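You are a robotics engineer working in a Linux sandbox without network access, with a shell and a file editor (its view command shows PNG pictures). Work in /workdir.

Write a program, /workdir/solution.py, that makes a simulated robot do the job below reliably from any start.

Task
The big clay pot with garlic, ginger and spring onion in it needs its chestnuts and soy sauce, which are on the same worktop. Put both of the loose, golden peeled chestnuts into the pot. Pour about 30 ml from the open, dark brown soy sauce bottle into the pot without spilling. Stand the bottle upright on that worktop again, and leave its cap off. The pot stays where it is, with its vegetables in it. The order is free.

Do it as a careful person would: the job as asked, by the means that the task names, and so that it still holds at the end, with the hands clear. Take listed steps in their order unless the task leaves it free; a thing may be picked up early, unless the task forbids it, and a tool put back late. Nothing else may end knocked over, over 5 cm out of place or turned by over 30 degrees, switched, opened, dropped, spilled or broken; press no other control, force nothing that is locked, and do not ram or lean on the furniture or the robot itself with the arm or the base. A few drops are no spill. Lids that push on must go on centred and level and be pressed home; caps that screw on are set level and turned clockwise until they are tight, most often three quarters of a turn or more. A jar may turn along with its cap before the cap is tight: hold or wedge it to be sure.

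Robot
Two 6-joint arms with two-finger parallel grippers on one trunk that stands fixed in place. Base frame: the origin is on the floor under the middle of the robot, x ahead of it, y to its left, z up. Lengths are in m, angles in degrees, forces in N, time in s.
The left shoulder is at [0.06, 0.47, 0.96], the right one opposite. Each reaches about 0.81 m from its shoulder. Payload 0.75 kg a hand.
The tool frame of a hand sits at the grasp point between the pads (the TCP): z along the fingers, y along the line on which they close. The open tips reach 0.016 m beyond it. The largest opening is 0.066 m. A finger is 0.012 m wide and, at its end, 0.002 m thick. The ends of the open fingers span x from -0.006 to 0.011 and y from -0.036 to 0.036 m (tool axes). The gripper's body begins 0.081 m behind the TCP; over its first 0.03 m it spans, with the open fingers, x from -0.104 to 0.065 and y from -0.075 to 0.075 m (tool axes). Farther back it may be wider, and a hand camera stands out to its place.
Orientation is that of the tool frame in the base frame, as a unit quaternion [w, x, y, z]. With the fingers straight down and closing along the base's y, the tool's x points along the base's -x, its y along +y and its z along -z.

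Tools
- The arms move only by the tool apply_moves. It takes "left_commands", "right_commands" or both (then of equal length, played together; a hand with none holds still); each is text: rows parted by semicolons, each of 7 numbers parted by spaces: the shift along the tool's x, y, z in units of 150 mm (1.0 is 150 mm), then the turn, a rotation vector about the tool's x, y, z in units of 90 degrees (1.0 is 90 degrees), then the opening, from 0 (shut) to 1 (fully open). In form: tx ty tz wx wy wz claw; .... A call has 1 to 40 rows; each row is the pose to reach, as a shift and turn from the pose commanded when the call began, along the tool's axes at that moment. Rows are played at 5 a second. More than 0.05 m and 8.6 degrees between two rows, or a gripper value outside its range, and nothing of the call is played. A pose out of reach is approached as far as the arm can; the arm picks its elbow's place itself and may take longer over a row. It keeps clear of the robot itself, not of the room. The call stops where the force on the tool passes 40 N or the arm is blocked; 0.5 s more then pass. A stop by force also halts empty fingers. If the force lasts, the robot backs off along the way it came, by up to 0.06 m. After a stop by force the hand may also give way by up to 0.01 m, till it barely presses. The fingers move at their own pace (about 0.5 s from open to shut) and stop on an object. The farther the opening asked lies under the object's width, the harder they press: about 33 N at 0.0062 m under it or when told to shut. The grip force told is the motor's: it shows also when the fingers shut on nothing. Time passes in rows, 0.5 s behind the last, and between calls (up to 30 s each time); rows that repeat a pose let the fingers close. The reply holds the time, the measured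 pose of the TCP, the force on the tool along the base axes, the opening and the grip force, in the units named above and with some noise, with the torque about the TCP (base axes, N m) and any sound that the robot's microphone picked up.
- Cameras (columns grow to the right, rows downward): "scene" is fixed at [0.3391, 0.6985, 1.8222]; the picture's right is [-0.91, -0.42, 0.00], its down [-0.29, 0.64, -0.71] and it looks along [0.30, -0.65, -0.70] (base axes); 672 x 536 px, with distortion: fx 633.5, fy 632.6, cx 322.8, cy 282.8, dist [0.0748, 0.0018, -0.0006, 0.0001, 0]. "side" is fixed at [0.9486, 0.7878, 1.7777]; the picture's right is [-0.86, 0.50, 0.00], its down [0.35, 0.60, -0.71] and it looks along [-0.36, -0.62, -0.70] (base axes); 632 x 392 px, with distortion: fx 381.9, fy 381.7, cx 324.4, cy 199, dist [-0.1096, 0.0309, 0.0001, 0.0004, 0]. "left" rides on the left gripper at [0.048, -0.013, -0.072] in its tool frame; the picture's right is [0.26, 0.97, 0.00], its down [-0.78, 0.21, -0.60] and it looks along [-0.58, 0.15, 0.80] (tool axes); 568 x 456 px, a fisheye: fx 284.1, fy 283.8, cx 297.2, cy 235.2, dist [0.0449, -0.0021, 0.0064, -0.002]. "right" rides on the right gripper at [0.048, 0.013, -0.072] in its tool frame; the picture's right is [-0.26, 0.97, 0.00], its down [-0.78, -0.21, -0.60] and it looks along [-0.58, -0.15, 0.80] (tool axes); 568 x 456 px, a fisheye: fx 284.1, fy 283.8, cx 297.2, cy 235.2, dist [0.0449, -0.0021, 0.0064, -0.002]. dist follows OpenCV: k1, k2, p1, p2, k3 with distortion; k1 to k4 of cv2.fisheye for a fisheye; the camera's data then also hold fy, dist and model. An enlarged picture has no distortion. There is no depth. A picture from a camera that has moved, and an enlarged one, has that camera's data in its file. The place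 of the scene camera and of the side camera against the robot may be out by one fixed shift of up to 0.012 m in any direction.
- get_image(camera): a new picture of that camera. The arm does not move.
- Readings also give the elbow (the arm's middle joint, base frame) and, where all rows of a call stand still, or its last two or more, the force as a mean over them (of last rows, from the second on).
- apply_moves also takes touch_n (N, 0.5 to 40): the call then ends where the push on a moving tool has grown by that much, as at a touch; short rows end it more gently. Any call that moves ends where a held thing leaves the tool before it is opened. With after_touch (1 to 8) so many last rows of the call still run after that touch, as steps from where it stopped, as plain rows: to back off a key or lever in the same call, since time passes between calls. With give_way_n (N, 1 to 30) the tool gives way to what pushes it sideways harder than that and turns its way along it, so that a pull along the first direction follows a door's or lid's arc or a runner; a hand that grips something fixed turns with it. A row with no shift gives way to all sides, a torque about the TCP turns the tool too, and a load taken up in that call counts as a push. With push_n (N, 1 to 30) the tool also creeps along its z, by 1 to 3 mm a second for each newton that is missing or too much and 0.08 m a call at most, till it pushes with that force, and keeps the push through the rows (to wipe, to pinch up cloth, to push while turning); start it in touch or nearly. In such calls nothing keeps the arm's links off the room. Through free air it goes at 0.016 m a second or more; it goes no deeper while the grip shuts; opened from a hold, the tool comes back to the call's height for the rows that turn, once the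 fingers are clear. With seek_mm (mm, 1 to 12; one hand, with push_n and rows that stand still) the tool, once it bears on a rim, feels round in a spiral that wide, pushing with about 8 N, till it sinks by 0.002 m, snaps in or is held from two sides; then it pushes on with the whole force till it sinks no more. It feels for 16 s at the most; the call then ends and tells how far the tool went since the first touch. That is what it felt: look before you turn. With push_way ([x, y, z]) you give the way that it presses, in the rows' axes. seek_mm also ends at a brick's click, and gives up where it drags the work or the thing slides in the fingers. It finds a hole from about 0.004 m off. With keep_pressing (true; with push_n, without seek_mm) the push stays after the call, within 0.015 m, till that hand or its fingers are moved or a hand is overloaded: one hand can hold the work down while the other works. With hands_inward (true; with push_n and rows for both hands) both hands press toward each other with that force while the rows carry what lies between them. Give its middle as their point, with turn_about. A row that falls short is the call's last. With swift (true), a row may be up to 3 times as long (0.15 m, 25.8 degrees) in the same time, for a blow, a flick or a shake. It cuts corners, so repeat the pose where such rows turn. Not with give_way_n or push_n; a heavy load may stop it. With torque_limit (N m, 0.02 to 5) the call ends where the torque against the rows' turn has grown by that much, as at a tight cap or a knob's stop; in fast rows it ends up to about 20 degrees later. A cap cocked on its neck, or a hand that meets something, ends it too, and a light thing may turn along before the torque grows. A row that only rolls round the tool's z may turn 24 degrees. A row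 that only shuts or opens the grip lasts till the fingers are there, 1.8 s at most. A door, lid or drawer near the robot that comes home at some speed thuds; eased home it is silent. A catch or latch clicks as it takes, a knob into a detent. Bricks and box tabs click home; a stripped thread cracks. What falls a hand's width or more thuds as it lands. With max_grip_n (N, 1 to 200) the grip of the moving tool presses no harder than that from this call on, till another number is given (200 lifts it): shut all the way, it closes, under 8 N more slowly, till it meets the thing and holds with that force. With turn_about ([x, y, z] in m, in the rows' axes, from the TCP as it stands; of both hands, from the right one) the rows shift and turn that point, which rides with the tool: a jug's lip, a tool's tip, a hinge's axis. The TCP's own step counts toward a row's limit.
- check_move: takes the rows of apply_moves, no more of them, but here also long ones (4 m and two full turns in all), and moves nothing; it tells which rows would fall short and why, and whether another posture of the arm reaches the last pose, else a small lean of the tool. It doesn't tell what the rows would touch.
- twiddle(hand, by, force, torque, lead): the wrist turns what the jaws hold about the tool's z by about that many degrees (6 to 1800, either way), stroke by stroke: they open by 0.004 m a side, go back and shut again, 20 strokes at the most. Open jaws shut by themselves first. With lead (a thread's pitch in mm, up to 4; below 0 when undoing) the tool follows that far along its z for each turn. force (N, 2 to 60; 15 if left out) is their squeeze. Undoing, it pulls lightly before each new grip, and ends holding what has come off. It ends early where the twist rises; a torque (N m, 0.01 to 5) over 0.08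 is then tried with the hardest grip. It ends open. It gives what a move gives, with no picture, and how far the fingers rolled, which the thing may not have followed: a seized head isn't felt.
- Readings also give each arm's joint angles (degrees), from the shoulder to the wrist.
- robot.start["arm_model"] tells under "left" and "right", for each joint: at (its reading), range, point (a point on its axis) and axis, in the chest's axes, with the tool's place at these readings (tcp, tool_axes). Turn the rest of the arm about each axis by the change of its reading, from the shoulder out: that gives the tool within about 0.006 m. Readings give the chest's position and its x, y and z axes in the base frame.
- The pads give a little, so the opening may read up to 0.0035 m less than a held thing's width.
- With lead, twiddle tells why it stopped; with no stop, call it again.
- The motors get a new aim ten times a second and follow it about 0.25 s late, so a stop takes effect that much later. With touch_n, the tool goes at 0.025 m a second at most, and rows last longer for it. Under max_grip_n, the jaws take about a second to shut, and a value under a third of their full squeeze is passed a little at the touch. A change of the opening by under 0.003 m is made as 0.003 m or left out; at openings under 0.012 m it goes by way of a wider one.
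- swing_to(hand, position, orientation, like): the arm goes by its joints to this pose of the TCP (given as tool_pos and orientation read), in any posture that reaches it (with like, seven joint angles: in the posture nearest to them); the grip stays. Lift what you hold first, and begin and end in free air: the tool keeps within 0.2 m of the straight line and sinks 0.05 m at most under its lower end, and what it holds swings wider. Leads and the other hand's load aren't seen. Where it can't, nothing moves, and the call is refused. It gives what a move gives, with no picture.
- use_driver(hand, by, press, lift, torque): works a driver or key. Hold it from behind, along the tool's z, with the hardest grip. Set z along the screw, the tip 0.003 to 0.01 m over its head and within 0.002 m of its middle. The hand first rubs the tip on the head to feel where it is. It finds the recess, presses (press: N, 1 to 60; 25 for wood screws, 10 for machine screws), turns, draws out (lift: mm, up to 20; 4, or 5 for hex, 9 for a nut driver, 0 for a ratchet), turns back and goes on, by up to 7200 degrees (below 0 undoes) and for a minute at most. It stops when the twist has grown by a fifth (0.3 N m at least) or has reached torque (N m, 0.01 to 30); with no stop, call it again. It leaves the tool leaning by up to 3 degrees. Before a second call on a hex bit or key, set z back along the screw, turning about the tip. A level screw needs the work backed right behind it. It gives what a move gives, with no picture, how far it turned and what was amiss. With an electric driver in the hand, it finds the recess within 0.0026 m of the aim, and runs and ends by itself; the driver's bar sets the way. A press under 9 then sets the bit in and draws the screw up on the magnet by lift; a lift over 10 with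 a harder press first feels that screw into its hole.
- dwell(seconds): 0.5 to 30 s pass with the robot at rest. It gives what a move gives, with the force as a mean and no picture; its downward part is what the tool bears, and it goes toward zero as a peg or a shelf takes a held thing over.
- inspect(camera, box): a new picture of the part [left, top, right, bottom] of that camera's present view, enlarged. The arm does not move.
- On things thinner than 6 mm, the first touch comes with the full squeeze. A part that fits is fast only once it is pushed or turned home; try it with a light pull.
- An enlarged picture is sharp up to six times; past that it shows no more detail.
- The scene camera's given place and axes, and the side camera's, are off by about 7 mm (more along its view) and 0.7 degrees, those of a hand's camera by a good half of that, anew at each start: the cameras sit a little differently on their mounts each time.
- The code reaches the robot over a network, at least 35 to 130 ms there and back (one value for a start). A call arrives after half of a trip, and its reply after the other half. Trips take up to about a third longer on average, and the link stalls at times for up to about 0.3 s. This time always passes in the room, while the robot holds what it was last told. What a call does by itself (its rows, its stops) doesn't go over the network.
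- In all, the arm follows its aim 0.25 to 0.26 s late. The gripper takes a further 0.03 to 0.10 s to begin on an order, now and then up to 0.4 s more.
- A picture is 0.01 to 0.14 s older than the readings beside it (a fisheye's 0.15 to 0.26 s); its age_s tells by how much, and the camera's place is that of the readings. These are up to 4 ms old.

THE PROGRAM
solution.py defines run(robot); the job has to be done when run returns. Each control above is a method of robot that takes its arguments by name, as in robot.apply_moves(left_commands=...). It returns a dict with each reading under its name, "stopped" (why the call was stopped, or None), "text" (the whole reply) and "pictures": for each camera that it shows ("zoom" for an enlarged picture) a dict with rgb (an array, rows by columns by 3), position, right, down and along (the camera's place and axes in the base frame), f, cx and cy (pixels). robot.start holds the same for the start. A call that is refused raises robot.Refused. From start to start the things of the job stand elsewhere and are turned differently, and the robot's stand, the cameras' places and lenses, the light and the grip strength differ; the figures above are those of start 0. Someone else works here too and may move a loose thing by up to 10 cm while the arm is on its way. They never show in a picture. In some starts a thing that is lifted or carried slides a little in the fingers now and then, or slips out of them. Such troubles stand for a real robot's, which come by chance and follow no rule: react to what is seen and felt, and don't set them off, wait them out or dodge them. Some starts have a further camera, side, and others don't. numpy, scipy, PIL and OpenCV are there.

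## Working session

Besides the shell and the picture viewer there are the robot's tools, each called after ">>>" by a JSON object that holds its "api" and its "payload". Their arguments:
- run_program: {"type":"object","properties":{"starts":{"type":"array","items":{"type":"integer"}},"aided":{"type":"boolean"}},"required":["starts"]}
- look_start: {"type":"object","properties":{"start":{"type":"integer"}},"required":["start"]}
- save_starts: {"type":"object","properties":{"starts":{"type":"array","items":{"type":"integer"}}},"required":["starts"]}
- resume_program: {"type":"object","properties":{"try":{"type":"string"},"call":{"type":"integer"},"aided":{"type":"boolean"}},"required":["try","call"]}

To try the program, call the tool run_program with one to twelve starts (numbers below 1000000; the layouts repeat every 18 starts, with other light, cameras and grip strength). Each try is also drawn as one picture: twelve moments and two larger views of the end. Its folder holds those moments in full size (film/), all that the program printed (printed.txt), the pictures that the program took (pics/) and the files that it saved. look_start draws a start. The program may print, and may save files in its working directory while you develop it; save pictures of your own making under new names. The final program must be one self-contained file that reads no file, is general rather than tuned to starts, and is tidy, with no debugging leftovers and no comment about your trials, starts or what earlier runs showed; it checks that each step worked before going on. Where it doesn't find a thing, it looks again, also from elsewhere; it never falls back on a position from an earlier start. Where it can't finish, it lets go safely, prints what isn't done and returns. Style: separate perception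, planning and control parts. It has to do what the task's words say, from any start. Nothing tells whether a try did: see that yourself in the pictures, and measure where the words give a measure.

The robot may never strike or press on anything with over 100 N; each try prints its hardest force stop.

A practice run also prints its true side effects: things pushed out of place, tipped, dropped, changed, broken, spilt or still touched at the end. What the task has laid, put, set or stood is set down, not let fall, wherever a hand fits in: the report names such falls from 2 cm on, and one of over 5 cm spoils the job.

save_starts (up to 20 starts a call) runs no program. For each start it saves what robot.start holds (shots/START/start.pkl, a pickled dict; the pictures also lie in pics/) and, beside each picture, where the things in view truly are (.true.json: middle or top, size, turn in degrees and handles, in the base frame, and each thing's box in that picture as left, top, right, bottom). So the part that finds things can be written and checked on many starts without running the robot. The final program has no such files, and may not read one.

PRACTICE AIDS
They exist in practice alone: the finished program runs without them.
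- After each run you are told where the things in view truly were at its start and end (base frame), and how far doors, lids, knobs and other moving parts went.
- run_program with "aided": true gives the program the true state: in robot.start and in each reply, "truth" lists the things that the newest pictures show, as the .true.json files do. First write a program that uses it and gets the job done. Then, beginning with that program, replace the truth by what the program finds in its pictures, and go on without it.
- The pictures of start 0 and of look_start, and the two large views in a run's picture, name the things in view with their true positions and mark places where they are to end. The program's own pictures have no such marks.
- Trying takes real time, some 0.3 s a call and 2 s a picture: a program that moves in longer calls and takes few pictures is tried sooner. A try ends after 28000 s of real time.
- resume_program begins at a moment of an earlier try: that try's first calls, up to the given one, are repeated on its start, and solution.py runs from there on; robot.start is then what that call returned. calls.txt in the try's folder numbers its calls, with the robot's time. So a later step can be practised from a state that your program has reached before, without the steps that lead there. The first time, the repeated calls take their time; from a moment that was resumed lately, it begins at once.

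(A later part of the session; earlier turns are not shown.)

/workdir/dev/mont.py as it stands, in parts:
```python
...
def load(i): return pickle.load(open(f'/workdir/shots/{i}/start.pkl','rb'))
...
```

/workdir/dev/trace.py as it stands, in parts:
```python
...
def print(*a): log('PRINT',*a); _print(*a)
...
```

```bash
cd /workdir && cat src/1a_cam.py src/1b_fit.py src/1c_find.py
```

```text
# ======================================================================================
# Perception
# ======================================================================================

class Camera:
    """A picture with the lens and the place that it was taken from."""

    def __init__(self, picture):
        self.rgb = np.asarray(picture["rgb"])
        self.size = np.array(self.rgb.shape[1::-1])
        self.position = np.array(picture["position"], float)
        axes = np.stack([picture["right"], picture["down"], picture["along"]], 1)
        self.axes = Rotation.from_matrix(axes).as_matrix()
        self.focal = np.array([picture["f"], picture.get("fy", picture["f"])], float)
        self.centre = np.array([picture["cx"], picture["cy"]], float)
        self.dist = np.array(picture.get("dist", np.zeros(5)), float)
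        self.fisheye = picture.get("model") == "fisheye"

    def swing(self, pivot, rotation):
        self.position, self.axes = pivot + rotation @ (self.position - pivot), rotation @ self.axes

    def project(self, points):
        x, y, z = np.moveaxis((np.asarray(points, float) - self.position) @ self.axes, -1, 0)
        if self.fisheye:
            off = np.hypot(x, y) + 1e-12
            angle = np.minimum(np.arctan2(off, z), 1.6)
            scale = angle * np.polyval(np.r_[self.dist[::-1], 1], angle ** 2) / off
            x, y = x * scale, y * scale
        else:
            k1, k2, p1, p2, k3 = self.dist
            x, y = x / np.maximum(z, 1e-3), y / np.maximum(z, 1e-3)
            r2 = np.minimum(x * x + y * y, 2.0)
            scale = 1 + r2 * (k1 + r2 * (k2 + r2 * k3))
            x, y = (x * scale + 2 * p1 * x * y + p2 * (r2 + 2 * x * x),
                    y * scale + 2 * p2 * x * y + p1 * (r2 + 2 * y * y))
        return np.stack([x, y], -1) * self.focal + self.centre

    def rays(self, pixels):
        lens = np.eye(3)
        lens[[0, 1], [0, 1]], lens[:2, 2] = self.focal, self.centre
        undistort = cv2.fisheye.undistortPoints if self.fisheye else cv2.undistortPoints
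        flat = undistort(np.asarray(pixels, float).reshape(-1, 1, 2), lens, self.dist)[:, 0]
        return unit(np.c_[flat, np.ones(len(flat))] @ self.axes.T)

    def shows(self, pixels):
        return ((pixels > 2) & (pixels < self.size - 3)).all(-1)

    def box(self, points):
        pixels = self.project(points)
        low = np.clip(pixels.min(0), 0, self.size - 12)
        high = np.clip(pixels.max(0), low + 12, self.size)
        return [int(v) for v in (*low, *high)]


def sample(image, pixels):
    """The image's values between pixels; zero outside it."""
    flat = np.asarray(pixels, np.float32).reshape(-1, 2)
    sheet = np.pad(flat, ((0, -len(flat) % 1024), (0, 0))).reshape(-1, 1024, 2)
    values = cv2.remap(image, sheet, None, cv2.INTER_LINEAR, borderMode=cv2.BORDER_CONSTANT)
    channels = image.shape[2:]
    return values.reshape((-1,) + channels)[:len(flat)].reshape(pixels.shape[:-1] + channels)


def log_colour(camera, blur):
    return cv2.GaussianBlur(np.log(camera.rgb.astype(np.float32) + 8), (0, 0), blur)


def gradients(image):
    return [cv2.Sobel(image, -1, dx, 1 - dx, ksize=1) / 2 for dx in (1, 0)]


def orange(camera):
    """From 0 to 1: how much a pixel has the colour of a chestnut or of the pot's inside."""
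    colour = log_colour(camera, 0.8)
    warmth = colour[..., 0] - colour[..., 2]
    bright = colour[..., 0] - np.percentile(colour[..., 0], 97)
    return np.clip((warmth - 0.35) / 0.25, 0, 1) * np.clip((bright + 1.5) / 0.5, 0, 1)


class Edges:
    """Measures how well the points of an outline lie on edges that run their way."""

    FAIR = 0.05                            # the slope of log colour that counts as half an edge
    LEAST_IN_VIEW = 0.7

    def __init__(self, camera):
        self.camera = camera
        gx, gy = gradients(log_colour(camera, 1.2))
        self.field = np.dstack([(gx * gx).sum(2), (gx * gy).sum(2), (gy * gy).sum(2)])

    def energy(self, pixels, normals):
        xx, xy, yy = np.moveaxis(sample(self.field, pixels), -1, 0)
        nx, ny = np.moveaxis(normals, -1, 0)
        along = xx * nx * nx + 2 * xy * nx * ny + yy * ny * ny
        return np.maximum(along - 4 * (xx + yy - along), 0)

    def lay(self, points, tangents):
        pixels = self.camera.project(points)
        way = unit(self.camera.project(points + tangents * 1e-4) - pixels + 1e-12)
        return pixels, np.stack([-way[..., 1], way[..., 0]], -1)

    def score(self, points, tangents):
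        """From 0 to 1; a part of the outline may be out of view."""
        pixels, normals = self.lay(points, tangents)
        energy = self.energy(pixels, normals)
        in_view = np.maximum(self.camera.shows(pixels).mean(-1), self.LEAST_IN_VIEW)
        return (energy / (energy + self.FAIR ** 2)).mean(-1) / in_view

    def offsets(self, pixels, normals, reach):
        """How far along each normal the nearest edge lies, and how sure that is."""
        steps = np.arange(-int(2.5 * reach) - 2, int(2.5 * reach) + 2.5, 0.5)
        energy = self.energy(pixels[:, None] + normals[:, None] * steps[:, None], normals[:, None])
        peak = (energy >= np.roll(energy, 1, 1)) & (energy > np.roll(energy, -1, 1))
        weight = peak * energy / (energy + self.FAIR ** 2) * np.exp(-(steps / reach) ** 2 / 2)
        total = weight.sum(1)
        return (weight * steps).sum(1) / (total + 1e-9), total / (total + 0.3)

    def fit(self, outline, spread, reaches):
        """The parameters, near zero by `spread`, that put outline(parameters) on the edges."""
        x, prior = np.zeros(len(spread)), np.diag(1 / np.array(spread) ** 2)
        for reach in np.repeat(reaches, 2):
            pixels, normals = self.lay(*outline(x))
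            offset, weight = self.offsets(pixels, normals, reach)
            slope = np.stack([((self.camera.project(outline(x + dx)[0]) - pixels) * normals).sum(1)
                              for dx in np.eye(len(x)) * 1e-4], 1) / 1e-4
            weight = weight / (reach ** 2 + offset ** 2)
            x = x + np.linalg.solve(slope.T @ (slope * weight[:, None]) + prior,
                                    slope.T @ (weight * offset) - prior @ x)
        return x, self.score(*outline(x))

    def fit_body(self, shape, body, lean, reaches=(4, 3, 2, 1.5, 1)):
        """Shifts and leans a round body till its outline fits; returns it with its score."""
        sideways = np.array(across(body.axis))

        def moved(x):
            axis = unit(body.axis + x[3:] @ sideways)
            return Body(body.foot + x[:3] + (body.axis - axis) * 0.09, axis)

        x, score = self.fit(lambda x: shape(moved(x), self.camera.position),
                            [0.02, 0.02, 0.02, lean, lean], reaches)
        return moved(x), score


class RimEdges(Edges):
    """Only edges that are orange on their inner side and dark on their outer side."""

    LEAST_IN_VIEW = 0.4

    def __init__(self, camera):
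        self.camera, self.orange = camera, orange(camera)
        self.field = np.dstack(gradients(log_colour(camera, 1.2)[..., 0]))

    def energy(self, pixels, normals):
        fall = np.maximum(-(sample(self.field, pixels) * normals).sum(-1), 0)
        inside = np.maximum(*(sample(self.orange, pixels - normals * d) for d in (2, 5)))
        return (fall * inside * (1 - sample(self.orange, pixels + normals * 3))) ** 2


def ring(body, radius, height, angles, eye):
    """Points and tangents of a circle round a body; angle 0 is the side that faces the eye."""
    front, side = across(body.axis, eye - body.foot)
    cos, sin = np.cos(np.radians(angles))[:, None], np.sin(np.radians(angles))[:, None]
    return (body.foot + height * body.axis + radius * (cos * front + sin * side),
            cos * side - sin * front)


def pot_outline(pot, eye):
    return ring(pot, RIM_RADIUS, RIM_HEIGHT, np.arange(0, 360, 3), eye)


def bottle_outline(bottle, eye):
    front, side = across(bottle.axis, eye - bottle.foot)
    distance, height = (eye - bottle.foot) @ front, (eye - bottle.foot) @ bottle.axis
    parts = [ring(bottle, 0.0269, 0.0025, np.linspace(-70, 70, 24), eye),
             ring(bottle, 0.0158, 0.171, np.linspace(-90, 90, 12), eye),
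             ring(bottle, 0.0132, BOTTLE_HEIGHT, np.arange(0, 360, 24), eye)]
    parts += [ring(bottle, 0.0276, z, np.linspace(-50, 50, 10), eye) for z in LABEL_EDGES]
    for low, high, count in zip(BOTTLE_WALL, BOTTLE_WALL[1:], (36, 3, 16, 12)):
        radius, z = np.linspace(low, high, 2 * count + 1)[1::2].T[..., None]
        taper = (high[0] - low[0]) / (high[1] - low[1])
        cos = np.clip((radius + taper * (height - z)) / distance, -1, 1)
        for sign in (-1, 1):
            out = cos * front + sign * np.sqrt(1 - cos ** 2) * side
            parts.append((bottle.foot + radius * out + z * bottle.axis, out * taper + bottle.axis))
    return tuple(np.vstack(part) for part in zip(*parts))


def find_pot(camera, leans=(0,)):
    """The pot's place and score; `leans` are the errors of the camera's pitch to allow for."""
    edges, cell = RimEdges(camera), 0.006
    grid = np.stack(np.meshgrid(np.arange(0.2, 1.3, cell), np.arange(-0.8, 0.8, cell),
                                [WORKTOP + RIM_HEIGHT], indexing="ij"), -1)[:, :, 0]
    beyond = np.hypot(*np.mgrid[-29:30, -29:30]) * cell - RIM_RADIUS
    kernel = (abs(beyond + 0.012) < 0.011) - 1.0 * (abs(beyond - 0.014) < 0.011)
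    found = []
    for lean in leans:
        tilt = turn(unit(np.cross(camera.axes[:, 2], UP)) * np.radians(lean))
        plane = camera.position + (grid - camera.position) @ tilt.T
        votes = cv2.filter2D(sample(edges.orange, camera.project(plane)), -1, kernel)
        centre = plane.reshape(-1, 3)[votes.argmax()]
        guess = Body(centre - tilt[:, 2] * RIM_HEIGHT, tilt[:, 2])
        found.append(edges.fit_body(pot_outline, guess, 0.06 if len(leans) > 1 else 0.005,
                                    (8, 6, 4, 3, 2, 1.5, 1)))
    return max(found, key=lambda item: item[1])


def refind_pot(camera, pot):
    """The pot near where it is thought to be, with its score."""
    return RimEdges(camera).fit_body(pot_outline, pot, 0.02, (14, 10, 8, 6, 4, 3, 2, 1.5, 1))


def best_bottle(edges, guesses, shifts, keep):
    """Tries a bottle at every guess moved by every shift, and fits the best few."""
    tried = []
    for guess in guesses:
        points, tangents = bottle_outline(guess, edges.camera.position)
        scores = edges.score(points[::2] + shifts[:, None], tangents[::2])
        tried += [(score, guess.foot + shift, guess.axis) for score, shift in zip(scores, shifts)]
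    fits, used = [], []
    for _, foot, axis in sorted(tried, key=lambda item: -item[0]):
        if all(np.linalg.norm(foot - other) > 0.012 for other in used):
            used.append(foot)
            fits.append(edges.fit_body(bottle_outline, Body(foot, axis), 0.08, (6, 4, 3, 2, 1.5, 1)))
        if len(fits) == keep:
            break
    return max(fits, key=lambda item: item[1])


def find_bottle(camera, feet, tile):
    """The bottle that stands within the square tiles round the given feet, with its score."""
    steps = np.arange(-tile / 2, tile / 2, 0.004)
    shifts = np.array([[x, y, 0] for x in steps for y in steps])
    return best_bottle(Edges(camera), [Body(foot, UP) for foot in feet], shifts, 6)


def refind_bottle(camera, bottle, span):
    """The bottle within about `span` of where it is thought to be, with its score."""
    sight = bottle.foot + bottle.axis * 0.09 - camera.position
    ways = np.array([*across(unit(sight), bottle.axis), unit(sight)])
    steps = np.arange(-span, span + 1e-6, max(np.linalg.norm(sight) / 110, span / 14))
    shifts = np.array([[a, b, c] for a in steps for b in steps for c in (-span / 2, 0, span / 2)])
    return best_bottle(Edges(camera), [bottle], shifts @ ways, 4)


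def refind_held(camera, pose, held):
    """The bottle in the hand (tool frame), which may have slid or swung between the pads."""
    edges, found = Edges(camera), []
    pinch = held.foot + held.axis * grip_height(held)
    heights = np.arange(0.04, 0.15, 0.0025)
    for angle in np.radians(np.arange(-27, 28, 3)):
        axis = turn([0, angle, 0]) @ held.axis
        for height in heights:
            found.append(Body(pose.to_base(pinch - axis * height), pose.R @ axis))
    shifts = np.outer([-0.008, -0.004, 0, 0.004, 0.008], pose.R[:, 2])
    bottle, score = best_bottle(edges, found, shifts, 4)
    return Body(pose.to_tool(bottle.foot), pose.R.T @ bottle.axis), score


def grip_height(held):
    """How far over its foot a bottle is held."""
    return -held.foot @ held.axis


def bottle_corners(bottle, eye):
    side = across(bottle.axis, eye - bottle.foot)[1]
    return [bottle.foot + bottle.axis * z + side * y + np.cross(side, bottle.axis) * x
            for z, reach in ((-0.005, 0.035), (0.11, 0.04), (BOTTLE_HEIGHT, 0.022))
            for x in (-reach, reach) for y in (-reach, reach)]


def sauce_level(camera, bottle):
    """The sauce's height in a bottle seen steeply from above, by the far edge of its surface."""
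    eye, step = camera.position, 0.0002
    heights = np.arange(0.03, 0.0955, step)
    wall = (ring(bottle, SAUCE_RADIUS, 0, np.linspace(115, 245, 53), eye)[0]
            + heights[:, None, None] * bottle.axis)
    red = log_colour(camera, 0.8)[..., 0]
    above, below = (sum(sample(red, camera.project(wall + bottle.axis * sign * d))
                        for d in (0.0005, 0.001)) / 2 for sign in (1, -1))
    # The label may hide a point whose line of sight leaves the bottle below the label's top.
    sight, outward = unit(eye - wall), wall[0] - bottle.foot - heights[0] * bottle.axis
    rise = sight @ bottle.axis
    chord = -2 * (sight * outward).sum(-1) / (1 - rise ** 2)
    open_to_view = heights[:, None] + chord * rise > LABEL_EDGES[-1] + 0.002
    scores = ((np.tanh((above - below) / 0.7) * open_to_view).sum(1)
              / np.maximum(open_to_view.sum(1), 25))
    if scores.max() < 0.2:
        return None
    first = np.argmax(scores > 0.6 * scores.max())
    return heights[first + scores[first:first + 12].argmax()]


def finger_outline(pose, width):
    """The edges of the two fingertips that a hand's camera sees against the room."""
    edges = (([-0.0023, 0, 0.016], [0.0073, 0, 0.016], 6),
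             ([-0.0023, 0, 0.016], [-0.0092, 0, -0.024], 12),
             ([0.0073, 0.0018, 0.016], [0.0171, 0.0145, -0.024], 12))
    points, tangents = [], []
    for sign in (-1, 1):
        for start, end, count in edges:
            line = (np.linspace(start, end, 2 * count + 1)[1::2] + [0, width / 2, 0]) * [1, sign, 1]
            points.append(line)
            tangents.append(np.tile(unit(line[-1] - line[0]), (count, 1)))
    return pose.to_base(np.vstack(points)), np.vstack(tangents) @ pose.R.T


def mount_error(camera, pose, width):
    """How far a hand's camera sits from its given place (tool axes), with the score."""
    edges, (points, tangents) = Edges(camera), finger_outline(pose, width)
    shifts = np.mgrid[-9:10, -9:10, -10:11:2].reshape(3, -1).T * 0.001
    rough = shifts[edges.score(points - (shifts @ pose.R.T)[:, None], tangents).argmax()]
    fine, score = edges.fit(lambda x: (points - pose.R @ (rough + x), tangents),
                            [0.004] * 3, (3, 2, 1.5))
    return rough + fine, score


Blob = namedtuple("Blob", "ray radii clean")   # radii in radians, the smaller first


def split_touching(mask):
    """Parts a mask of round things that touch, by the largest discs that fit into it."""
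    depth = cv2.distanceTransform(mask, cv2.DIST_L2, 5)
    pixels, depths = np.c_[columns, rows], depth[rows, columns]
    best = depths.argmax()
    beyond = np.linalg.norm(pixels - pixels[best], axis=1) - depths[best]
    second = np.where(beyond > 0.45 * depths[best], depths, 0).argmax()
    waist = sample(depth, np.linspace(pixels[best], pixels[second], 20)).min()
    if depths[second] < 0.55 * depths[best] or waist > 0.9 * depths[second] - 1:
        return [pixels]
    nearer = beyond < np.linalg.norm(pixels - pixels[second], axis=1) - depths[second]
    return [pixels[nearer], pixels[~nearer]]


def golden_blobs(camera):
    """Roundish golden patches; a `clean` one has the colour and the pale surround of a chestnut."""
    colour = log_colour(camera, 0.8)
    warmth, redness = colour[..., 0] - colour[..., 2], colour[..., 0] - colour[..., 1]
    bright = colour[..., 0] - np.percentile(colour[..., 0], 97)
    pale = (bright > -0.7) & (colour[..., 0] < 5.5)
    pale &= warmth <= np.percentile(warmth[pale], 50)
    warmth, redness = warmth - np.median(warmth[pale]), redness - np.median(redness[pale])
    glare = colour[..., 0] > np.log(253)   # where red is cut off, the colours read paler
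    mask = np.where(glare, warmth > 0.17, (warmth > 0.31) & (redness > 0.04) & (bright > -1.5))
    mask = cv2.morphologyEx(mask.astype(np.uint8), cv2.MORPH_OPEN, np.ones((3, 3), np.uint8))
    golden = glare | ((warmth > 0.42) & (redness > 0.1) & (redness < 0.36) & (bright > -1.0))
    bare = (warmth < 0.25) & (redness > -0.12) & (bright > -1.0)
    blobs = []
    for contour in cv2.findContours(mask, cv2.RETR_EXTERNAL, cv2.CHAIN_APPROX_NONE)[0]:
        if len(contour) < 12 or not camera.shows(contour[:, 0]).all():
            continue
        whole = cv2.drawContours(np.zeros_like(mask), [contour], 0, 1, cv2.FILLED)
        surround = (cv2.dilate(whole, np.ones((9, 9), np.uint8))
                    > cv2.dilate(whole, np.ones((5, 5), np.uint8)))
        for part in split_touching(whole):
            hull = cv2.fillConvexPoly(np.zeros_like(mask), cv2.convexHull(part), 1) > 0
            if len(part) < 12 or mask[hull].mean() < 0.8:
                continue
            rays = camera.rays(np.argwhere(hull)[:, ::-1])
            radii = 2 * np.sqrt(np.abs(np.linalg.eigvalsh(np.cov(rays.T))[1:]))
            radii -= 0.7 / camera.focal[0]     # blur widens a patch
            clean = golden[hull].mean() > 0.5 and bare[surround].mean() > 0.65
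            if radii[0] > 0.55 * radii[1]:
                blobs.append(Blob(unit(rays.mean(0)), radii, clean))
    return blobs


def find_nuts(camera, pot):
    """The chestnuts that lie on the worktop that the pot stands on."""
    nuts = []
    for blob in golden_blobs(camera):
        distance = (pot.foot[2] + NUT_HEIGHT - camera.position[2]) / min(blob.ray[2], -0.1)
        place, sizes = camera.position + distance * blob.ray, 2 * blob.radii * distance
        at_rim = camera.position + blob.ray * (distance - RIM_HEIGHT / max(-blob.ray[2], 0.1))
        if (blob.clean and sizes[0] > 0.018 and 0.024 < sizes[1] < 0.048
                and np.linalg.norm((at_rim - pot.foot)[:2]) > RIM_RADIUS
                and place[0] > pot.foot[0] - 0.17 and np.linalg.norm(place - pot.foot) < 0.55):
            nuts.append(place)
    return nuts


def nut_blob(camera, nut, gate):
    """The patch of a chestnut's size whose ray passes nearest to `nut`, if within `gate`."""
    sight = nut - camera.position
    distance = np.linalg.norm(sight)
    blobs = [(np.linalg.norm(blob.ray * distance - sight), blob) for blob in golden_blobs(camera)
             if 0.011 < blob.radii[1] * distance < 0.027]
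    miss, blob = min(blobs, key=lambda item: item[0], default=(np.inf, None))
    return blob if miss < gate else None


def locate_nut(sightings, guess, doubt, radius, radius_doubt):
    """Middle and radius of a chestnut from (eye, blob) pairs; the last ray counts most."""
    def misfit(x):
        errors = [(x[:3] - guess) / doubt, [(x[3] - radius) / radius_doubt]]
        for age, (eye, blob) in enumerate(reversed(sightings)):
            sight = x[:3] - eye
            errors.append((unit(sight) - blob.ray) / (0.012 if age else 0.002))
            errors.append([(blob.radii[1] * np.linalg.norm(sight) / x[3] - 1) / 0.025])
        return np.concatenate(errors)

    best = least_squares(misfit, np.r_[guess, radius], x_scale=0.01)
    return best.x[:3], best.x[3]


class StreamWatch:
    """Sees sauce fall, as small colourless patches before the pot's orange far wall."""

    def __init__(self, camera, pot, mouth):
        rows, columns = np.indices(camera.rgb.shape[:2])
        rays = camera.rays(np.c_[columns.ravel(), rows.ravel()]).reshape(*rows.shape, 3)
        toward = at_height(mouth - camera.position, 0)
        passing = camera.position + rays * (toward @ toward / (rays @ toward))[..., None]
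        wall = np.zeros(rows.shape, np.uint8)
        band = [ring(pot, radius, height, angles, camera.position)[0] for radius, height, angles
                in ((RIM_RADIUS, RIM_HEIGHT, np.arange(100, 261, 5)),
                    (0.116, 0.045, np.arange(260, 99, -5)))]
        cv2.fillPoly(wall, [camera.project(np.vstack(band)).astype(np.int32)], 1)
        self.pixel = 1000 * np.linalg.norm(toward) / camera.focal[0]     # mm, at the stream
        wall &= np.linalg.norm((passing - mouth)[..., :2], axis=-1) < 0.04
        wall &= orange(camera) > 0.5
        self.window = cv2.erode(wall, self.square(2.5)) > 0
        self.height = self.window.sum() * self.pixel ** 2 / 80           # mm of the stream in view
        self.past = [self.cover(camera)]

    def square(self, size):
        return np.ones((2 * round(size / self.pixel / 2) + 1,) * 2, np.uint8)

    def cover(self, camera):
        """From 0 to 1: how much of the colour round it a pixel has lost."""
        red, _, blue = cv2.split(cv2.LUT(camera.rgb, np.linspace(0, 1, 256, dtype=np.float32) ** 2.2))
        colour = cv2.GaussianBlur(np.maximum(red - blue, 0), (0, 0), 0.3 / self.pixel)
        wall = cv2.morphologyEx(cv2.GaussianBlur(colour, (0, 0), 0.6 / self.pixel),
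                                cv2.MORPH_CLOSE, self.square(9))
        return 1 - colour / (wall + 1e-5)

    def thickness(self, camera):
        """How wide the falling drops would be as one unbroken stream, in mm."""
        cover = self.cover(camera)
        fresh = cover > cv2.dilate(np.min(self.past, 0), self.square(1.2)) + 0.15
        self.past = self.past[-7:] + [cover]
        return (self.window & fresh).sum() * self.pixel ** 2 / self.height
```

```bash
cd /workdir && cat dev/hop.py dev/trace.py dev/flow.py dev/s.py; cat src/2_kin.py
```

```text
import pickle
SPOTS={0:(0.035,-0.02),1:(0.08,0.0),2:(0.04,0.045)}
def _plan(kin, held, pot, tilt, height):
    ahead = heading(kin.azimuth(pot.foot))
    rolled = [Pose(None, tool_axes(bearing(ahead) - kin.inward * 30, 18, -kin.inward * roll)) for roll in np.arange(0, 125, 0.5)]
    level, wanted = (min(rolled, key=lambda pose: abs(tilt_of(pose, held) - angle)) for angle in (85, tilt))
    mouth = level.R @ (held.foot + held.axis * BOTTLE_HEIGHT)
    short,side=SPOTS[_S['v']]
    spot=pot.foot-ahead*short+np.cross(UP,ahead)*side
    return Pose(at_height(spot - mouth, pot.foot[2] + height), wanted.R)
plan_pour=_plan
plan_stream_view=lambda kin,pot: plan_pot_view(kin,pot,.2)
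def _pour(self, arm, watcher):
    R=arm.robot._r; _S['v']=VARIANT(R); log('VARIANT',_S['v']); rec=dict(v=_S['v'],rows=[])
    brim = tilt_keeping(self.filled)
    arm.settle(plan_pour(arm.kin, self.held, arm.pot, 55, 0.22), 0.02, 1)
    goal = plan_pour(arm.kin, self.held, arm.pot, brim - 10, 0.18)
    arm.settle(goal, 0.006, 3, step=0.01); self.check_held(arm); watcher.look()
    log('mouth',arm.pose.to_base(self.held.foot+self.held.axis*BOTTLE_HEIGHT)-arm.pot.foot)
    r=R.check_move(right_commands='0 0 0 0 0 0 0'); log('check_move keys',list(r))
    def note(r,what): rec['rows'].append((r.get('t'),what,[(t['name'],t['centre'],t.get('tilt')) for t in r.get('truth',[]) if t['name'][:3] in('gar','gin','spr','cla','soy')]))
    def wait(n):
        for _ in range(n): note(R.dwell(seconds=.5),'w')
    tilt=self.tip(arm,brim-tilt_of(arm.pose,self.held),rows=8); note(arm.reply,'tip')
    while tilt<brim+3.4:
        tilt=self.tip(arm,.5); note(arm.reply,'tip %.1f'%(tilt-brim)); wait(3)
    wait(3); self.tip(arm,-8); note(arm.reply,'back'); wait(40); watcher.look()
    pickle.dump(rec,open('hop.pkl','wb'))
    raise KeyboardInterrupt
Sauce.pour=_pour
Sauce.stand=lambda *a:None
Chestnuts.do=lambda s:[]
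_run2=run
def run(robot):
    try: _run2(robot)
    except KeyboardInterrupt: pass
VARIANT=lambda R:int(R.start['pictures']['right']['cx']*10)%3


# ---- development tracing (not part of the solution) ----
import time as _time, re as _re
_S={'text':{},'t0':_time.time(),'n':0,'t':0,'seen':[]}
def _fmt(x):
    if isinstance(x,Body): return 'Body(%s ax %s)'%(np.round(x.foot,4),np.round(np.degrees(x.axis[:2]),1)) if x.axis[2]>.9 else 'Body(%s %s)'%(np.round(x.foot,4),np.round(x.axis,3))
    if isinstance(x,Pose): return 'Pose(%s y%.0f p%.0f)'%(np.round(x.p,4),bearing(x.R[:,2]),np.degrees(np.arcsin(-x.R[2,2])))
    if isinstance(x,Blob): return 'Blob(%s %s)'%(np.round(x.radii,4),x.clean)
    if isinstance(x,(tuple,list)): return '('+', '.join(_fmt(v) for v in x)+')'
    if isinstance(x,np.ndarray) and x.shape==(3,3): return 'axes(y%.0f p%.0f)'%(bearing(x[:,2]),np.degrees(np.arcsin(-x[2,2])))
    if isinstance(x,(np.ndarray,float,np.floating)): return str(np.round(x,4))
    if isinstance(x,Arm): return x.side
    if isinstance(x,Camera): return 'cam'
    return str(x)
def log(*a):
    with open('log.txt','a') as f: f.write(' '.join(_fmt(x) for x in a)+'\n')
def _wrap(name):
    f=globals()[name]
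    def g(*a,**k):
        t=_time.process_time(); r=f(*a,**k); log('   ',name,r,'(%.1fs)'%(_time.process_time()-t) if _time.process_time()-t>.5 else ''); return r
    globals()[name]=g
for _n in 'refind_pot refind_held find_pot find_bottle refind_bottle sauce_level mount_error find_nuts locate_nut nut_blob plan_nut_release plan_bottle_grasp'.split(): _wrap(_n)
def _wrapm(cls,name,enter=True,leave=False):
    f=getattr(cls,name)
    def g(self,*a,**k):
        if enter: log('==',name,*[x for x in a if not isinstance(x,list)][:4],'wall %d'%(_time.time()-_S['t0']))
        r=f(self,*a,**k)
        if leave: log('   ',name,'->',r)
        return r
    setattr(cls,name,g)
for _c,_ns in ((Worktop,'survey park'),(Chestnuts,'pick take hand_over lay_down let_go'),(Sauce,'gauge serve grasp lift pour stand')):
    for _n in _ns.split(): _wrapm(_c,_n)
import pickle as _pk
_sw,_th,_up=StreamWatch.__init__,StreamWatch.thickness,FlowMeter.burst
def _sw2(self,camera,pot,spot):
    _sw(self,camera,pot,spot); _S.setdefault('flows',[]).append(dict(pot=tuple(pot),spot=spot,cam=dict(camera.__dict__,rgb=None),n=[_S['n']],t=[],tilt=[],m=[]))
def _th2(self,camera):
    r=_th(self,camera); f=_S['flows'][-1]; f['n'].append(_S['n']); f['m'].append(r); return r
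def _up2(self,time,most):
    f=_S['flows'][-1]; k=len(f['m']); f.setdefault('k',[]).append(k); _S['quiet']=True; r=_up(self,time,most); _S['quiet']=False; f['t'].append(time); f['tilt'].append(_S['T']); f['total']=_S['sauce'].poured
    log('    burst %.1f max %.2f n%d poured %.1f'%(r,max(f['m'][k:]),len(f['m'])-k,_S['sauce'].poured),'veg z',_S.pop('vz','')); _pk.dump(_S['flows'],open('flow.pkl','wb')); return r
StreamWatch.__init__,StreamWatch.thickness,FlowMeter.burst=_sw2,_th2,_up2
_lev=Arm.level
def _level(self,body,camera):
    r=_lev(self,body,camera); log('    level',self,r,'tilt',np.round(np.degrees(Rotation.from_matrix(self.tilt).as_rotvec()),1),'in tool',np.round(self.pose.to_tool(r.foot+UP*.078)*1000,1)); return r
Arm.level=_level
_tilt_of=tilt_of
_play=Arm.send
def _p(self,rows,**k):
    try: return _play(self,rows,**k)
    finally:
        if _S.get('sauce') and _S['sauce'].held: _S['T']=tilt_of(self.pose,_S['sauce'].held)
        r=_S['last']; e=np.degrees(Rotation.from_matrix(self.aim.R.T@self.reading.R).as_rotvec())
        log(' #%d t%.1f'%(_S['n'],r['t']),self.side[0],'n%d'%len(rows),self.pose,'err',np.round((self.reading.p-self.aim.p)*1000),np.round(e,1),'F',np.round(r[self.side+'_contact_force']),'w',self.width,'g%.0f'%r[self.side+'_gripper_force'],'q',np.round(np.degrees(self.q_read)).astype(int),*(['T%.2f'%tilt_of(self.pose,_S['sauce'].held)] if _S.get('sauce') and _S['sauce'].held and _S['sauce'].holds(self) else []),r['stopped'] or '')
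Arm.send=_p
class _Robot:
    def __init__(s,r): s._r=r; s.start=r.start; s.Refused=r.Refused
    def __getattr__(s,n):
        f=getattr(s._r,n)
        def g(**k):
            r=f(**k); _S['n']+=1; _S['last']=r if 't' in r else _S.get('last')
            if n in('get_image','inspect'):
                tr=[(t['name'][:9],t['centre'],t.get('tilt','')) for t in r.get('truth',[]) if t["name"] in("peeled chestnut","soy sauce bottle","clay pot")]
                for t in r.get('truth',[]):
                    if t['name'][:3] in('gar','gin','spr'): _S['vz']=max(_S.get('vz',0),t['centre'][2])
                new=[t for t in tr if t not in _S['seen']]; _S['seen']+=new
                if not _S.get('quiet'): log(' #%d'%_S['n'],n,k.get('camera'),*([str(new).replace("'","")] if new else []))
            else:
                extra=[l for l in r['text'].split('\n') if l.strip() and not _re.match(r'(t|left_[a-z_ ]+|right_[a-z_ ]+|chest [a-z]+): |\w+ joints allow',l)]
                extra=[l[:300] for l in extra if _S['text'].setdefault(_re.sub(r'[-0-9.]+','',l),[]).append(1) or len(_S['text'][_re.sub(r'[-0-9.]+','',l)])<7]
                if extra: log('   TEXT',*extra)
            return r
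        return g
_si=Sauce.__init__
def _si2(self,w): _si(self,w); _S['sauce']=self
Sauce.__init__=_si2
_run=run
_print=print
def print(*a): log('PRINT',*a); _print(*a)
def run(robot):
    try: _run(_Robot(robot))
    except Exception as e:
        import traceback; log(traceback.format_exc()); _print('CRASH',repr(e))

DOSE_SLACK=29
Chestnuts.do=lambda s:[]
# s.py RUN... : one summary per try
exec(open('/workdir/dev/flowlib.py').read())
for d in sorted(sum([glob.glob('/workdir/runs/'+a+'*') for a in sys.argv[1:]],[])):
    if not os.path.exists(d+'/log.txt'): continue
    txt=open(d+'/log.txt').read(); print(d[14:],' '.join(m[1] for m in re.finditer(r'== (pick|hand_over|lay_down|let_go|gauge|grasp|pour|park)',txt)))
    for p in txt.split('== gauge')[1:]:
        lv=re.findall(r'sauce_level (\S+)',p); out='   gauge '+'/'.join('%.1f'%volume_at(float(x)) if x!='None' else x for x in lv)
        good=[float(x) for x in lv if x!='None']; e=tilt_keeping(volume_at(good[-1])) if good else 0
        b=re.findall(r'T([\d.]+) *\n(?:   TEXT.*\n)?\s+burst ([\d.]+) max ([\d.]+) n(\d+) poured ([\d.]+) veg z ?([\d.]*)',p); k=next((i for i,x in enumerate(b) if float(x[1])>0),len(b))
        if b: out+=' | '+' '.join('%.1f:%s(%s)'%(float(x[0])-e,x[1],x[4]) for x in b[max(k-1,0):])+' drymax %.2f'%max([float(x[2]) for x in b[:k]]+[0])+' vegz %s'%max(x[5] for x in b)
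        print(out)
    for l in re.findall(r'(?:PRINT|TEXT) .*',txt): print('   ',l[:170])
# ======================================================================================
# Planning
# ======================================================================================

class Kinematics:
    """An arm as base turn, shoulder, elbow and a three-axis wrist (radians)."""

    UPPER, OFFSET, FORE, HAND = 0.3, 0.06, 0.3, 0.2
    STRETCH = 0.604                        # farthest that the wrist is sent from the shoulder
    FAR, EASY = 0.597, 0.58                # the same, with a little and with ample room for sag

    def __init__(self, start, side):
        self.side = side
        self.inward = 1 if side == "right" else -1     # the way to turn toward the other arm
        self.shoulder = (np.array(start["chest position"])
                         + np.array(start["arm_model"][side]["point"][1]) @ start["chest axes"])

    def azimuth(self, p):
        return bearing(p - self.shoulder)

    def extension(self, pose):
        return np.linalg.norm(pose.backed(self.HAND).p - self.shoulder)

    def about_wrist(self, pose, rotation):
        axes = rotation @ pose.R
        return Pose(pose.p + self.HAND * (axes[:, 2] - pose.R[:, 2]), axes)

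    def swivel(self, pose):
        """By how much a tool points aside from straight away from the shoulder."""
        return bearing(pose.R[:, 2]) - self.azimuth(pose.p)

    def in_plane(self, p, pitch, roll=0.0):
        """A pose whose tool points straight away from the shoulder."""
        return Pose(np.asarray(p, float), tool_axes(self.azimuth(p), pitch, roll))

    def steepest(self, p, most=70, limit=EASY):
        """The in-plane pose at p with the greatest pitch that the arm reaches."""
        for pitch in range(most, 0, -1):
            if self.extension(self.in_plane(p, pitch)) < limit:
                break
        return self.in_plane(p, pitch)

    def joints(self, pose, near):
        """Joints for a pose (drawn in if it is out of reach), in the posture nearest `near`."""
        wrist = pose.backed(self.HAND).p - self.shoulder
        upper, fore = np.hypot(self.OFFSET, self.UPPER), self.FORE
        span = min(np.linalg.norm(wrist), self.STRETCH)
        bend = np.arccos((span ** 2 - upper ** 2 - fore ** 2) / (2 * upper * fore))
        lean = (np.arctan2(np.hypot(*wrist[:2]), wrist[2])
                - np.arctan2(fore * np.sin(bend), upper + fore * np.cos(bend)))
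        base, crook = np.arctan2(wrist[1], wrist[0]), np.arctan2(self.OFFSET, self.UPPER)
        forearm = Rotation.from_euler("ZY", [base, lean + bend])
        with warnings.catch_warnings():
            warnings.simplefilter("ignore")
            a, b, c = (forearm.inv() * Rotation.from_matrix(pose.R)).as_euler("ZYZ")
        wrists = [np.array([a, b, c]),
                  np.array([a - np.copysign(np.pi, a), -b, c - np.copysign(np.pi, c)])]
        nearest = min(wrists, key=lambda w: np.abs(w - near[3:]).sum())
        return np.r_[base, lean - crook, bend + crook, nearest]

    def pose(self, q):
        upper = Rotation.from_euler("ZY", q[:2])
        fore = Rotation.from_euler("ZY", [q[0], q[1] + q[2]])
        axes = (fore * Rotation.from_euler("ZYZ", q[3:])).as_matrix()
        return Pose(self.shoulder + upper.apply([self.OFFSET, 0, self.UPPER])
                    + fore.apply([0, 0, self.FORE]) + axes[:, 2] * self.HAND, axes)

    def path(self, q, goals, step, swing):
        """Joint rows through the goals: at most `step` and `swing` a row, eased at both ends."""
        knots, rows = [q], [0.0]
        for goal in goals:
            knots.append(self.joints(goal, knots[-1]))
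            fine = [self.pose(k) for k in np.linspace(knots[-2], knots[-1], 7)]
            need = max(max(np.linalg.norm(b.p - a.p) / step,
                           Rotation.from_matrix(a.R.T @ b.R).magnitude() / np.radians(swing))
                       for a, b in zip(fine, fine[1:])) * 6
            joint_need = np.abs(knots[-1] - knots[-2]).max() / np.radians(10)
            rows.append(rows[-1] + max(need, joint_need, 1e-6))
        speeds = np.ones(int(np.ceil(rows[-1])) + (2 if rows[-1] > 1 else 0))
        if len(speeds) > 2:
            speeds[[0, -1]] = 0.4
        marks = np.cumsum(speeds) / speeds.sum() * rows[-1]
        return np.array([np.interp(marks, rows, column) for column in np.array(knots).T]).T
```

```bash
cd /workdir && for d in runs/020_*; do echo $d; grep -E "VARIANT|mouth|check_move keys" $d/log.txt; ls $d; done; cat > dev/h1.py <<'E'
import pickle,sys,glob,numpy as np
for d in sorted(glob.glob('/workdir/runs/'+sys.argv[1]+'*')):
    r=pickle.load(open(d+'/hop.pkl','rb')); print(d,'variant',r['v'],len(r['rows']))
    prev=None
    for t,w,things in r['rows']:
        cur=np.array([c for n,c,_ in things if n[:3] in ('gar','gin','spr')]) if things else None
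        print('  ',t,w,len(things), '' if cur is None or prev is None or cur.shape!=prev.shape else 'maxmove %.3f maxz %.3f'%(np.linalg.norm(cur-prev,axis=1).max(),cur[:,2].max()))
        prev=cur
    break
E
python3 dev/h1.py 020 | head -90
```

```text
runs/020_start133
VARIANT 2
mouth [-0.0604 -0.0015  0.2177]
check_move keys (stopped, text, every row is in reach, truth, pictures)
calls.txt
film
film.png
hop.pkl
log.txt
pics
printed.txt
solution.py
runs/020_start151
VARIANT 2
mouth [-0.0553  0.0063  0.211 ]
check_move keys (stopped, text, every row is in reach, truth, pictures)
calls.txt
film
film.png
hop.pkl
log.txt
pics
printed.txt
solution.py
runs/020_start169
VARIANT 2
mouth [-0.0535  0.0056  0.2163]
check_move keys (stopped, text, every row is in reach, truth, pictures)
calls.txt
film
film.png
hop.pkl
log.txt
pics
printed.txt
solution.py
runs/020_start187
VARIANT 2
mouth [-0.0575  0.0077  0.2126]
check_move keys (stopped, text, every row is in reach, truth, pictures)
calls.txt
film
film.png
hop.pkl
log.txt
pics
printed.txt
solution.py
/workdir/runs/020_start133 variant 2 81
   52.3 tip 13 
   53.1 tip -0.3 13 maxmove 0.000 maxz 0.936
   54.2 w 13 maxmove 0.000 maxz 0.936
   55.3 w 13 maxmove 0.000 maxz 0.936
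   56.3 w 13 maxmove 0.000 maxz 0.936
   57.3 tip 0.0 13 maxmove 0.000 maxz 0.936
   58.4 w 13 maxmove 0.000 maxz 0.936
   59.4 w 13 maxmove 0.000 maxz 0.936
   60.5 w 13 maxmove 0.000 maxz 0.936
   61.3 tip 0.5 13 maxmove 0.000 maxz 0.936
   62.4 w 13 maxmove 0.000 maxz 0.936
   63.4 w 13 maxmove 0.000 maxz 0.936
   64.5 w 13 maxmove 0.000 maxz 0.936
   65.3 tip 1.0 13 maxmove 0.000 maxz 0.936
   66.4 w 13 maxmove 0.000 maxz 0.936
   67.5 w 13 maxmove 0.000 maxz 0.936
   68.5 w 13 maxmove 0.000 maxz 0.936
   69.3 tip 1.0 13 maxmove 0.000 maxz 0.936
   70.4 w 13 maxmove 0.000 maxz 0.936
   71.4 w 13 maxmove 0.000 maxz 0.936
   72.5 w 13 maxmove 0.000 maxz 0.936
   73.4 tip 1.9 13 maxmove 0.090 maxz 0.936
   74.5 w 13 maxmove 0.090 maxz 0.936
   75.5 w 13 maxmove 0.000 maxz 0.936
   76.6 w 13 maxmove 0.000 maxz 0.936
   77.4 tip 2.2 13 maxmove 0.000 maxz 0.936
   78.4 w 13 maxmove 0.000 maxz 0.936
   79.5 w 13 maxmove 0.000 maxz 0.936
   80.6 w 13 maxmove 0.000 maxz 0.936
   81.3 tip 2.6 13 maxmove 0.000 maxz 0.936
   82.4 w 13 maxmove 0.000 maxz 0.936
   83.5 w 13 maxmove 0.000 maxz 0.936
   84.5 w 13 maxmove 0.000 maxz 0.936
   85.3 tip 3.6 13 maxmove 0.000 maxz 0.936
   86.4 w 13 maxmove 0.001 maxz 0.936
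   87.5 w 13 maxmove 0.000 maxz 0.936
   88.5 w 13 maxmove 0.001 maxz 0.936
   89.6 w 13 maxmove 0.069 maxz 0.936
   90.7 w 13 maxmove 0.090 maxz 0.936
   91.7 w 13 maxmove 0.079 maxz 0.933
   92.5 back 13 maxmove 0.089 maxz 0.937
   93.6 w 13 maxmove 0.016 maxz 0.935
   94.6 w 13 maxmove 0.001 maxz 0.935
   95.7 w 13 maxmove 0.000 maxz 0.935
   96.8 w 13 maxmove 0.000 maxz 0.935
   97.8 w 13 maxmove 0.000 maxz 0.935
   98.9 w 13 maxmove 0.000 maxz 0.935
   100.0 w 13 maxmove 0.000 maxz 0.935
   101.0 w 13 maxmove 0.000 maxz 0.935
   102.1 w 13 maxmove 0.000 maxz 0.935
   103.2 w 13 maxmove 0.072 maxz 0.935
   104.2 w 13 maxmove 0.000 maxz 0.935
   105.3 w 13 maxmove 0.000 maxz 0.935
   106.3 w 13 maxmove 0.071 maxz 0.935
   107.4 w 13 maxmove 0.028 maxz 0.935
   108.5 w 13 maxmove 0.014 maxz 0.940
   109.5 w 13 maxmove 0.026 maxz 0.935
   110.6 w 13 maxmove 0.001 maxz 0.935
   111.7 w 13 maxmove 0.000 maxz 0.935
   112.8 w 13 maxmove 0.000 maxz 0.935
   113.8 w 13 maxmove 0.000 maxz 0.935
   114.9 w 13 maxmove 0.000 maxz 0.935
   116.0 w 13 maxmove 0.000 maxz 0.935
   117.0 w 13 maxmove 0.000 maxz 0.935
   118.1 w 13 maxmove 0.000 maxz 0.935
   119.2 w 13 maxmove 0.000 maxz 0.935
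   120.2 w 13 maxmove 0.000 maxz 0.935
   121.3 w 13 maxmove 0.001 maxz 0.935
   122.3 w 13 maxmove 0.003 maxz 0.935
   123.4 w 13 maxmove 0.002 maxz 0.935
   124.5 w 13 maxmove 0.000 maxz 0.935
   125.5 w 13 maxmove 0.000 maxz 0.935
   126.6 w 13 maxmove 0.000 maxz 0.935
   127.7 w 13 maxmove 0.000 maxz 0.935
   128.7 w 13 maxmove 0.000 maxz 0.935
   129.8 w 13 maxmove 0.000 maxz 0.935
   130.9 w 13 maxmove 0.000 maxz 0.935
   131.9 w 13 maxmove 0.000 maxz 0.935
   133.0 w 13 maxmove 0.000 maxz 0.935
   134.1 w 13 maxmove 0.000 maxz 0.935
   135.2 w 13 maxmove 0.000 maxz 0.935
```

```bash
cd /workdir && cat > dev/h1.py <<'E'
import pickle,sys,glob,numpy as np
from scipy.optimize import linear_sum_assignment as lsa
for d in sorted(sum([glob.glob('/workdir/runs/'+a+'*') for a in sys.argv[1:]],[])):
    try: r=pickle.load(open(d+'/hop.pkl','rb'))
    except Exception: continue
    print(d,'variant',r['v'],len(r['rows']))
    prev=None; out=[]; tot=0; n=0
    for t,w,things in r['rows']:
        pot=[c for nme,c,_ in things if nme[:3]=='cla']
        v=[(nme,np.array(c)) for nme,c,_ in things if nme[:3] in ('gar','gin','spr')]
        if w!='w': out.append('|%s|'%w)
        if prev and v:
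            C=np.array([[np.linalg.norm(a[1]-b[1])+(a[0]!=b[0]) for b in prev] for a in v]); i,j=lsa(C)
            mv=C[i,j]; k=mv.argmax()
            if mv.max()>0.004 and mv.max()<1:
                tot+=mv[mv<1].sum(); n+=1
                a=v[i[k]]; out.append('%.0fs %s %.0fmm@(%.0f,%.0f,%.0f)'%(t,a[0][:3],mv.max()*1000,*((a[1]-[pot[0][0],pot[0][1],.91])*1000)))
        if v and not prev and pot: print('  start',' '.join('%s(%.0f,%.0f,%.0f)'%(a[0][:3],*((a[1]-[pot[0][0],pot[0][1],.91])*1000)) for a in v))
        prev=v or prev
    print('  ',' '.join(out)); print('   events',n,'total mm %.0f'%(tot*1000))
E
python3 dev/h1.py 020
```

```text
/workdir/runs/020_start133 variant 2 81
  start gin(9,-71,15) gar(46,-74,22) gar(40,-49,20) gin(71,-54,23) spr(-12,-19,15) gin(67,-57,19) spr(31,-22,15) gar(51,-22,20) spr(24,9,21) gar(83,-22,26) spr(-1,12,14)
   |tip| |tip -0.3| |tip 0.0| |tip 0.5| |tip 1.0| |tip 1.0| |tip 1.9| |tip 2.2| |tip 2.6| |tip 3.6| 90s spr 69mm@(-68,-6,19) 91s spr 69mm@(-1,11,14) |back| 92s spr 50mm@(-46,-9,17) 94s spr 4mm@(-47,-6,14) 107s gin 28mm@(-19,-55,17) 108s gin 14mm@(-15,-53,30) 110s gin 26mm@(10,-56,22)
   events 7 total mm 347
/workdir/runs/020_start151 variant 2 85
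  start gin(9,-71,15) gar(46,-74,22) gar(40,-49,20) spr(-12,-19,15) spr(31,-22,15) gin(71,-54,23) gin(67,-57,19) gar(51,-22,20) spr(24,9,21) spr(-1,12,14) spr(-63,-3,16)
   |tip| |tip -0.1| |tip 0.1| |tip 0.5| |tip 1.2| |tip 1.3| |tip 1.9| |tip 3.0| 79s spr 43mm@(-66,-32,15) 80s spr 52mm@(-52,4,18) |tip 3.1| 80s spr 92mm@(34,-20,41) |tip 3.4| |tip 3.9| |back| 96s gin 30mm@(-1,-74,43) 97s gin 34mm@(-12,-61,14) 100s gar 10mm@(21,-69,28)
   events 6 total mm 430
/workdir/runs/020_start169 variant 2 77
  start gin(9,-71,15) gar(46,-74,22) gar(40,-49,20) spr(-12,-19,15) spr(31,-22,15) gin(71,-54,23) gin(67,-57,19) gar(51,-22,20) spr(24,9,21) spr(-1,12,14) spr(-63,-3,16)
   |tip| |tip -0.1| |tip 0.3| |tip 1.1| |tip 1.1| |tip 1.5| |tip 1.9| |tip 2.5| |tip 3.5| 86s spr 16mm@(-49,4,20) 87s spr 12mm@(-44,-7,19) 90s spr 26mm@(2,-12,23) 91s spr 18mm@(-62,-10,18) |back|
   events 4 total mm 100
/workdir/runs/020_start187 variant 2 81
  start gin(9,-71,15) gar(46,-74,22) gar(40,-49,20) spr(-12,-19,15) spr(31,-22,15) gin(71,-54,23) gin(67,-57,19) gar(51,-22,20) spr(24,9,21) spr(-1,12,14) spr(-63,-3,16)
   |tip| |tip -0.2| |tip 0.5| |tip 0.9| |tip 1.5| |tip 1.9| |tip 2.5| |tip 2.6| |tip 3.2| 83s spr 73mm@(24,8,21) |tip 3.9| 87s spr 4mm@(-11,-24,15) |back| 95s spr 17mm@(-12,8,20) 96s gin 17mm@(-8,-57,22) 97s gin 8mm@(-6,-55,15) 98s gin 34mm@(-38,-45,18) 99s spr 28mm@(18,10,21) 100s spr 12mm@(-1,3,24) 104s spr 5mm@(-43,-8,18)
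   events 9 total mm 364
```

View /workdir/runs/020_start133/film.png

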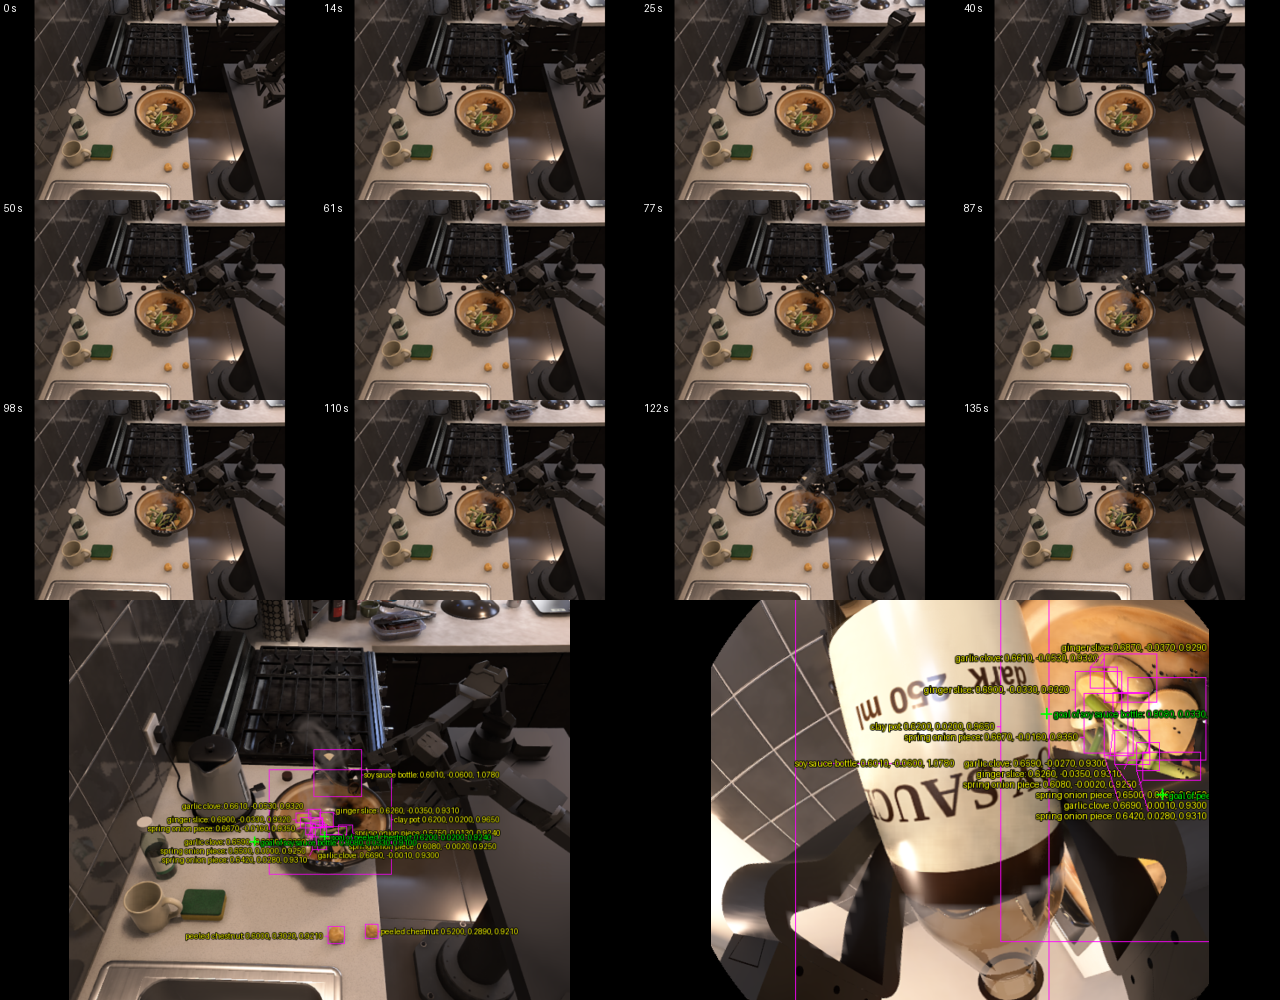

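```bash
cd /workdir && for d in runs/020_*; do ls $d/pics | grep left.png | tail -2; done; python3 - <<'E'
import glob,cv2,numpy as np
rows=[]
for d in sorted(glob.glob('/workdir/runs/020_*')):
    f=sorted(glob.glob(d+'/pics/*left.png'))[-2:]
    rows.append(np.vstack([cv2.resize(cv2.imread(x)[::-1,::-1][100:340,120:440],None,fx=1.5,fy=1.5) for x in f]))
cv2.imwrite('/workdir/dev/v.png',np.hstack(rows))
E
```

```text
043_left.png
141_left.png
042_left.png
144_left.png
043_left.png
137_left.png
042_left.png
140_left.png
```

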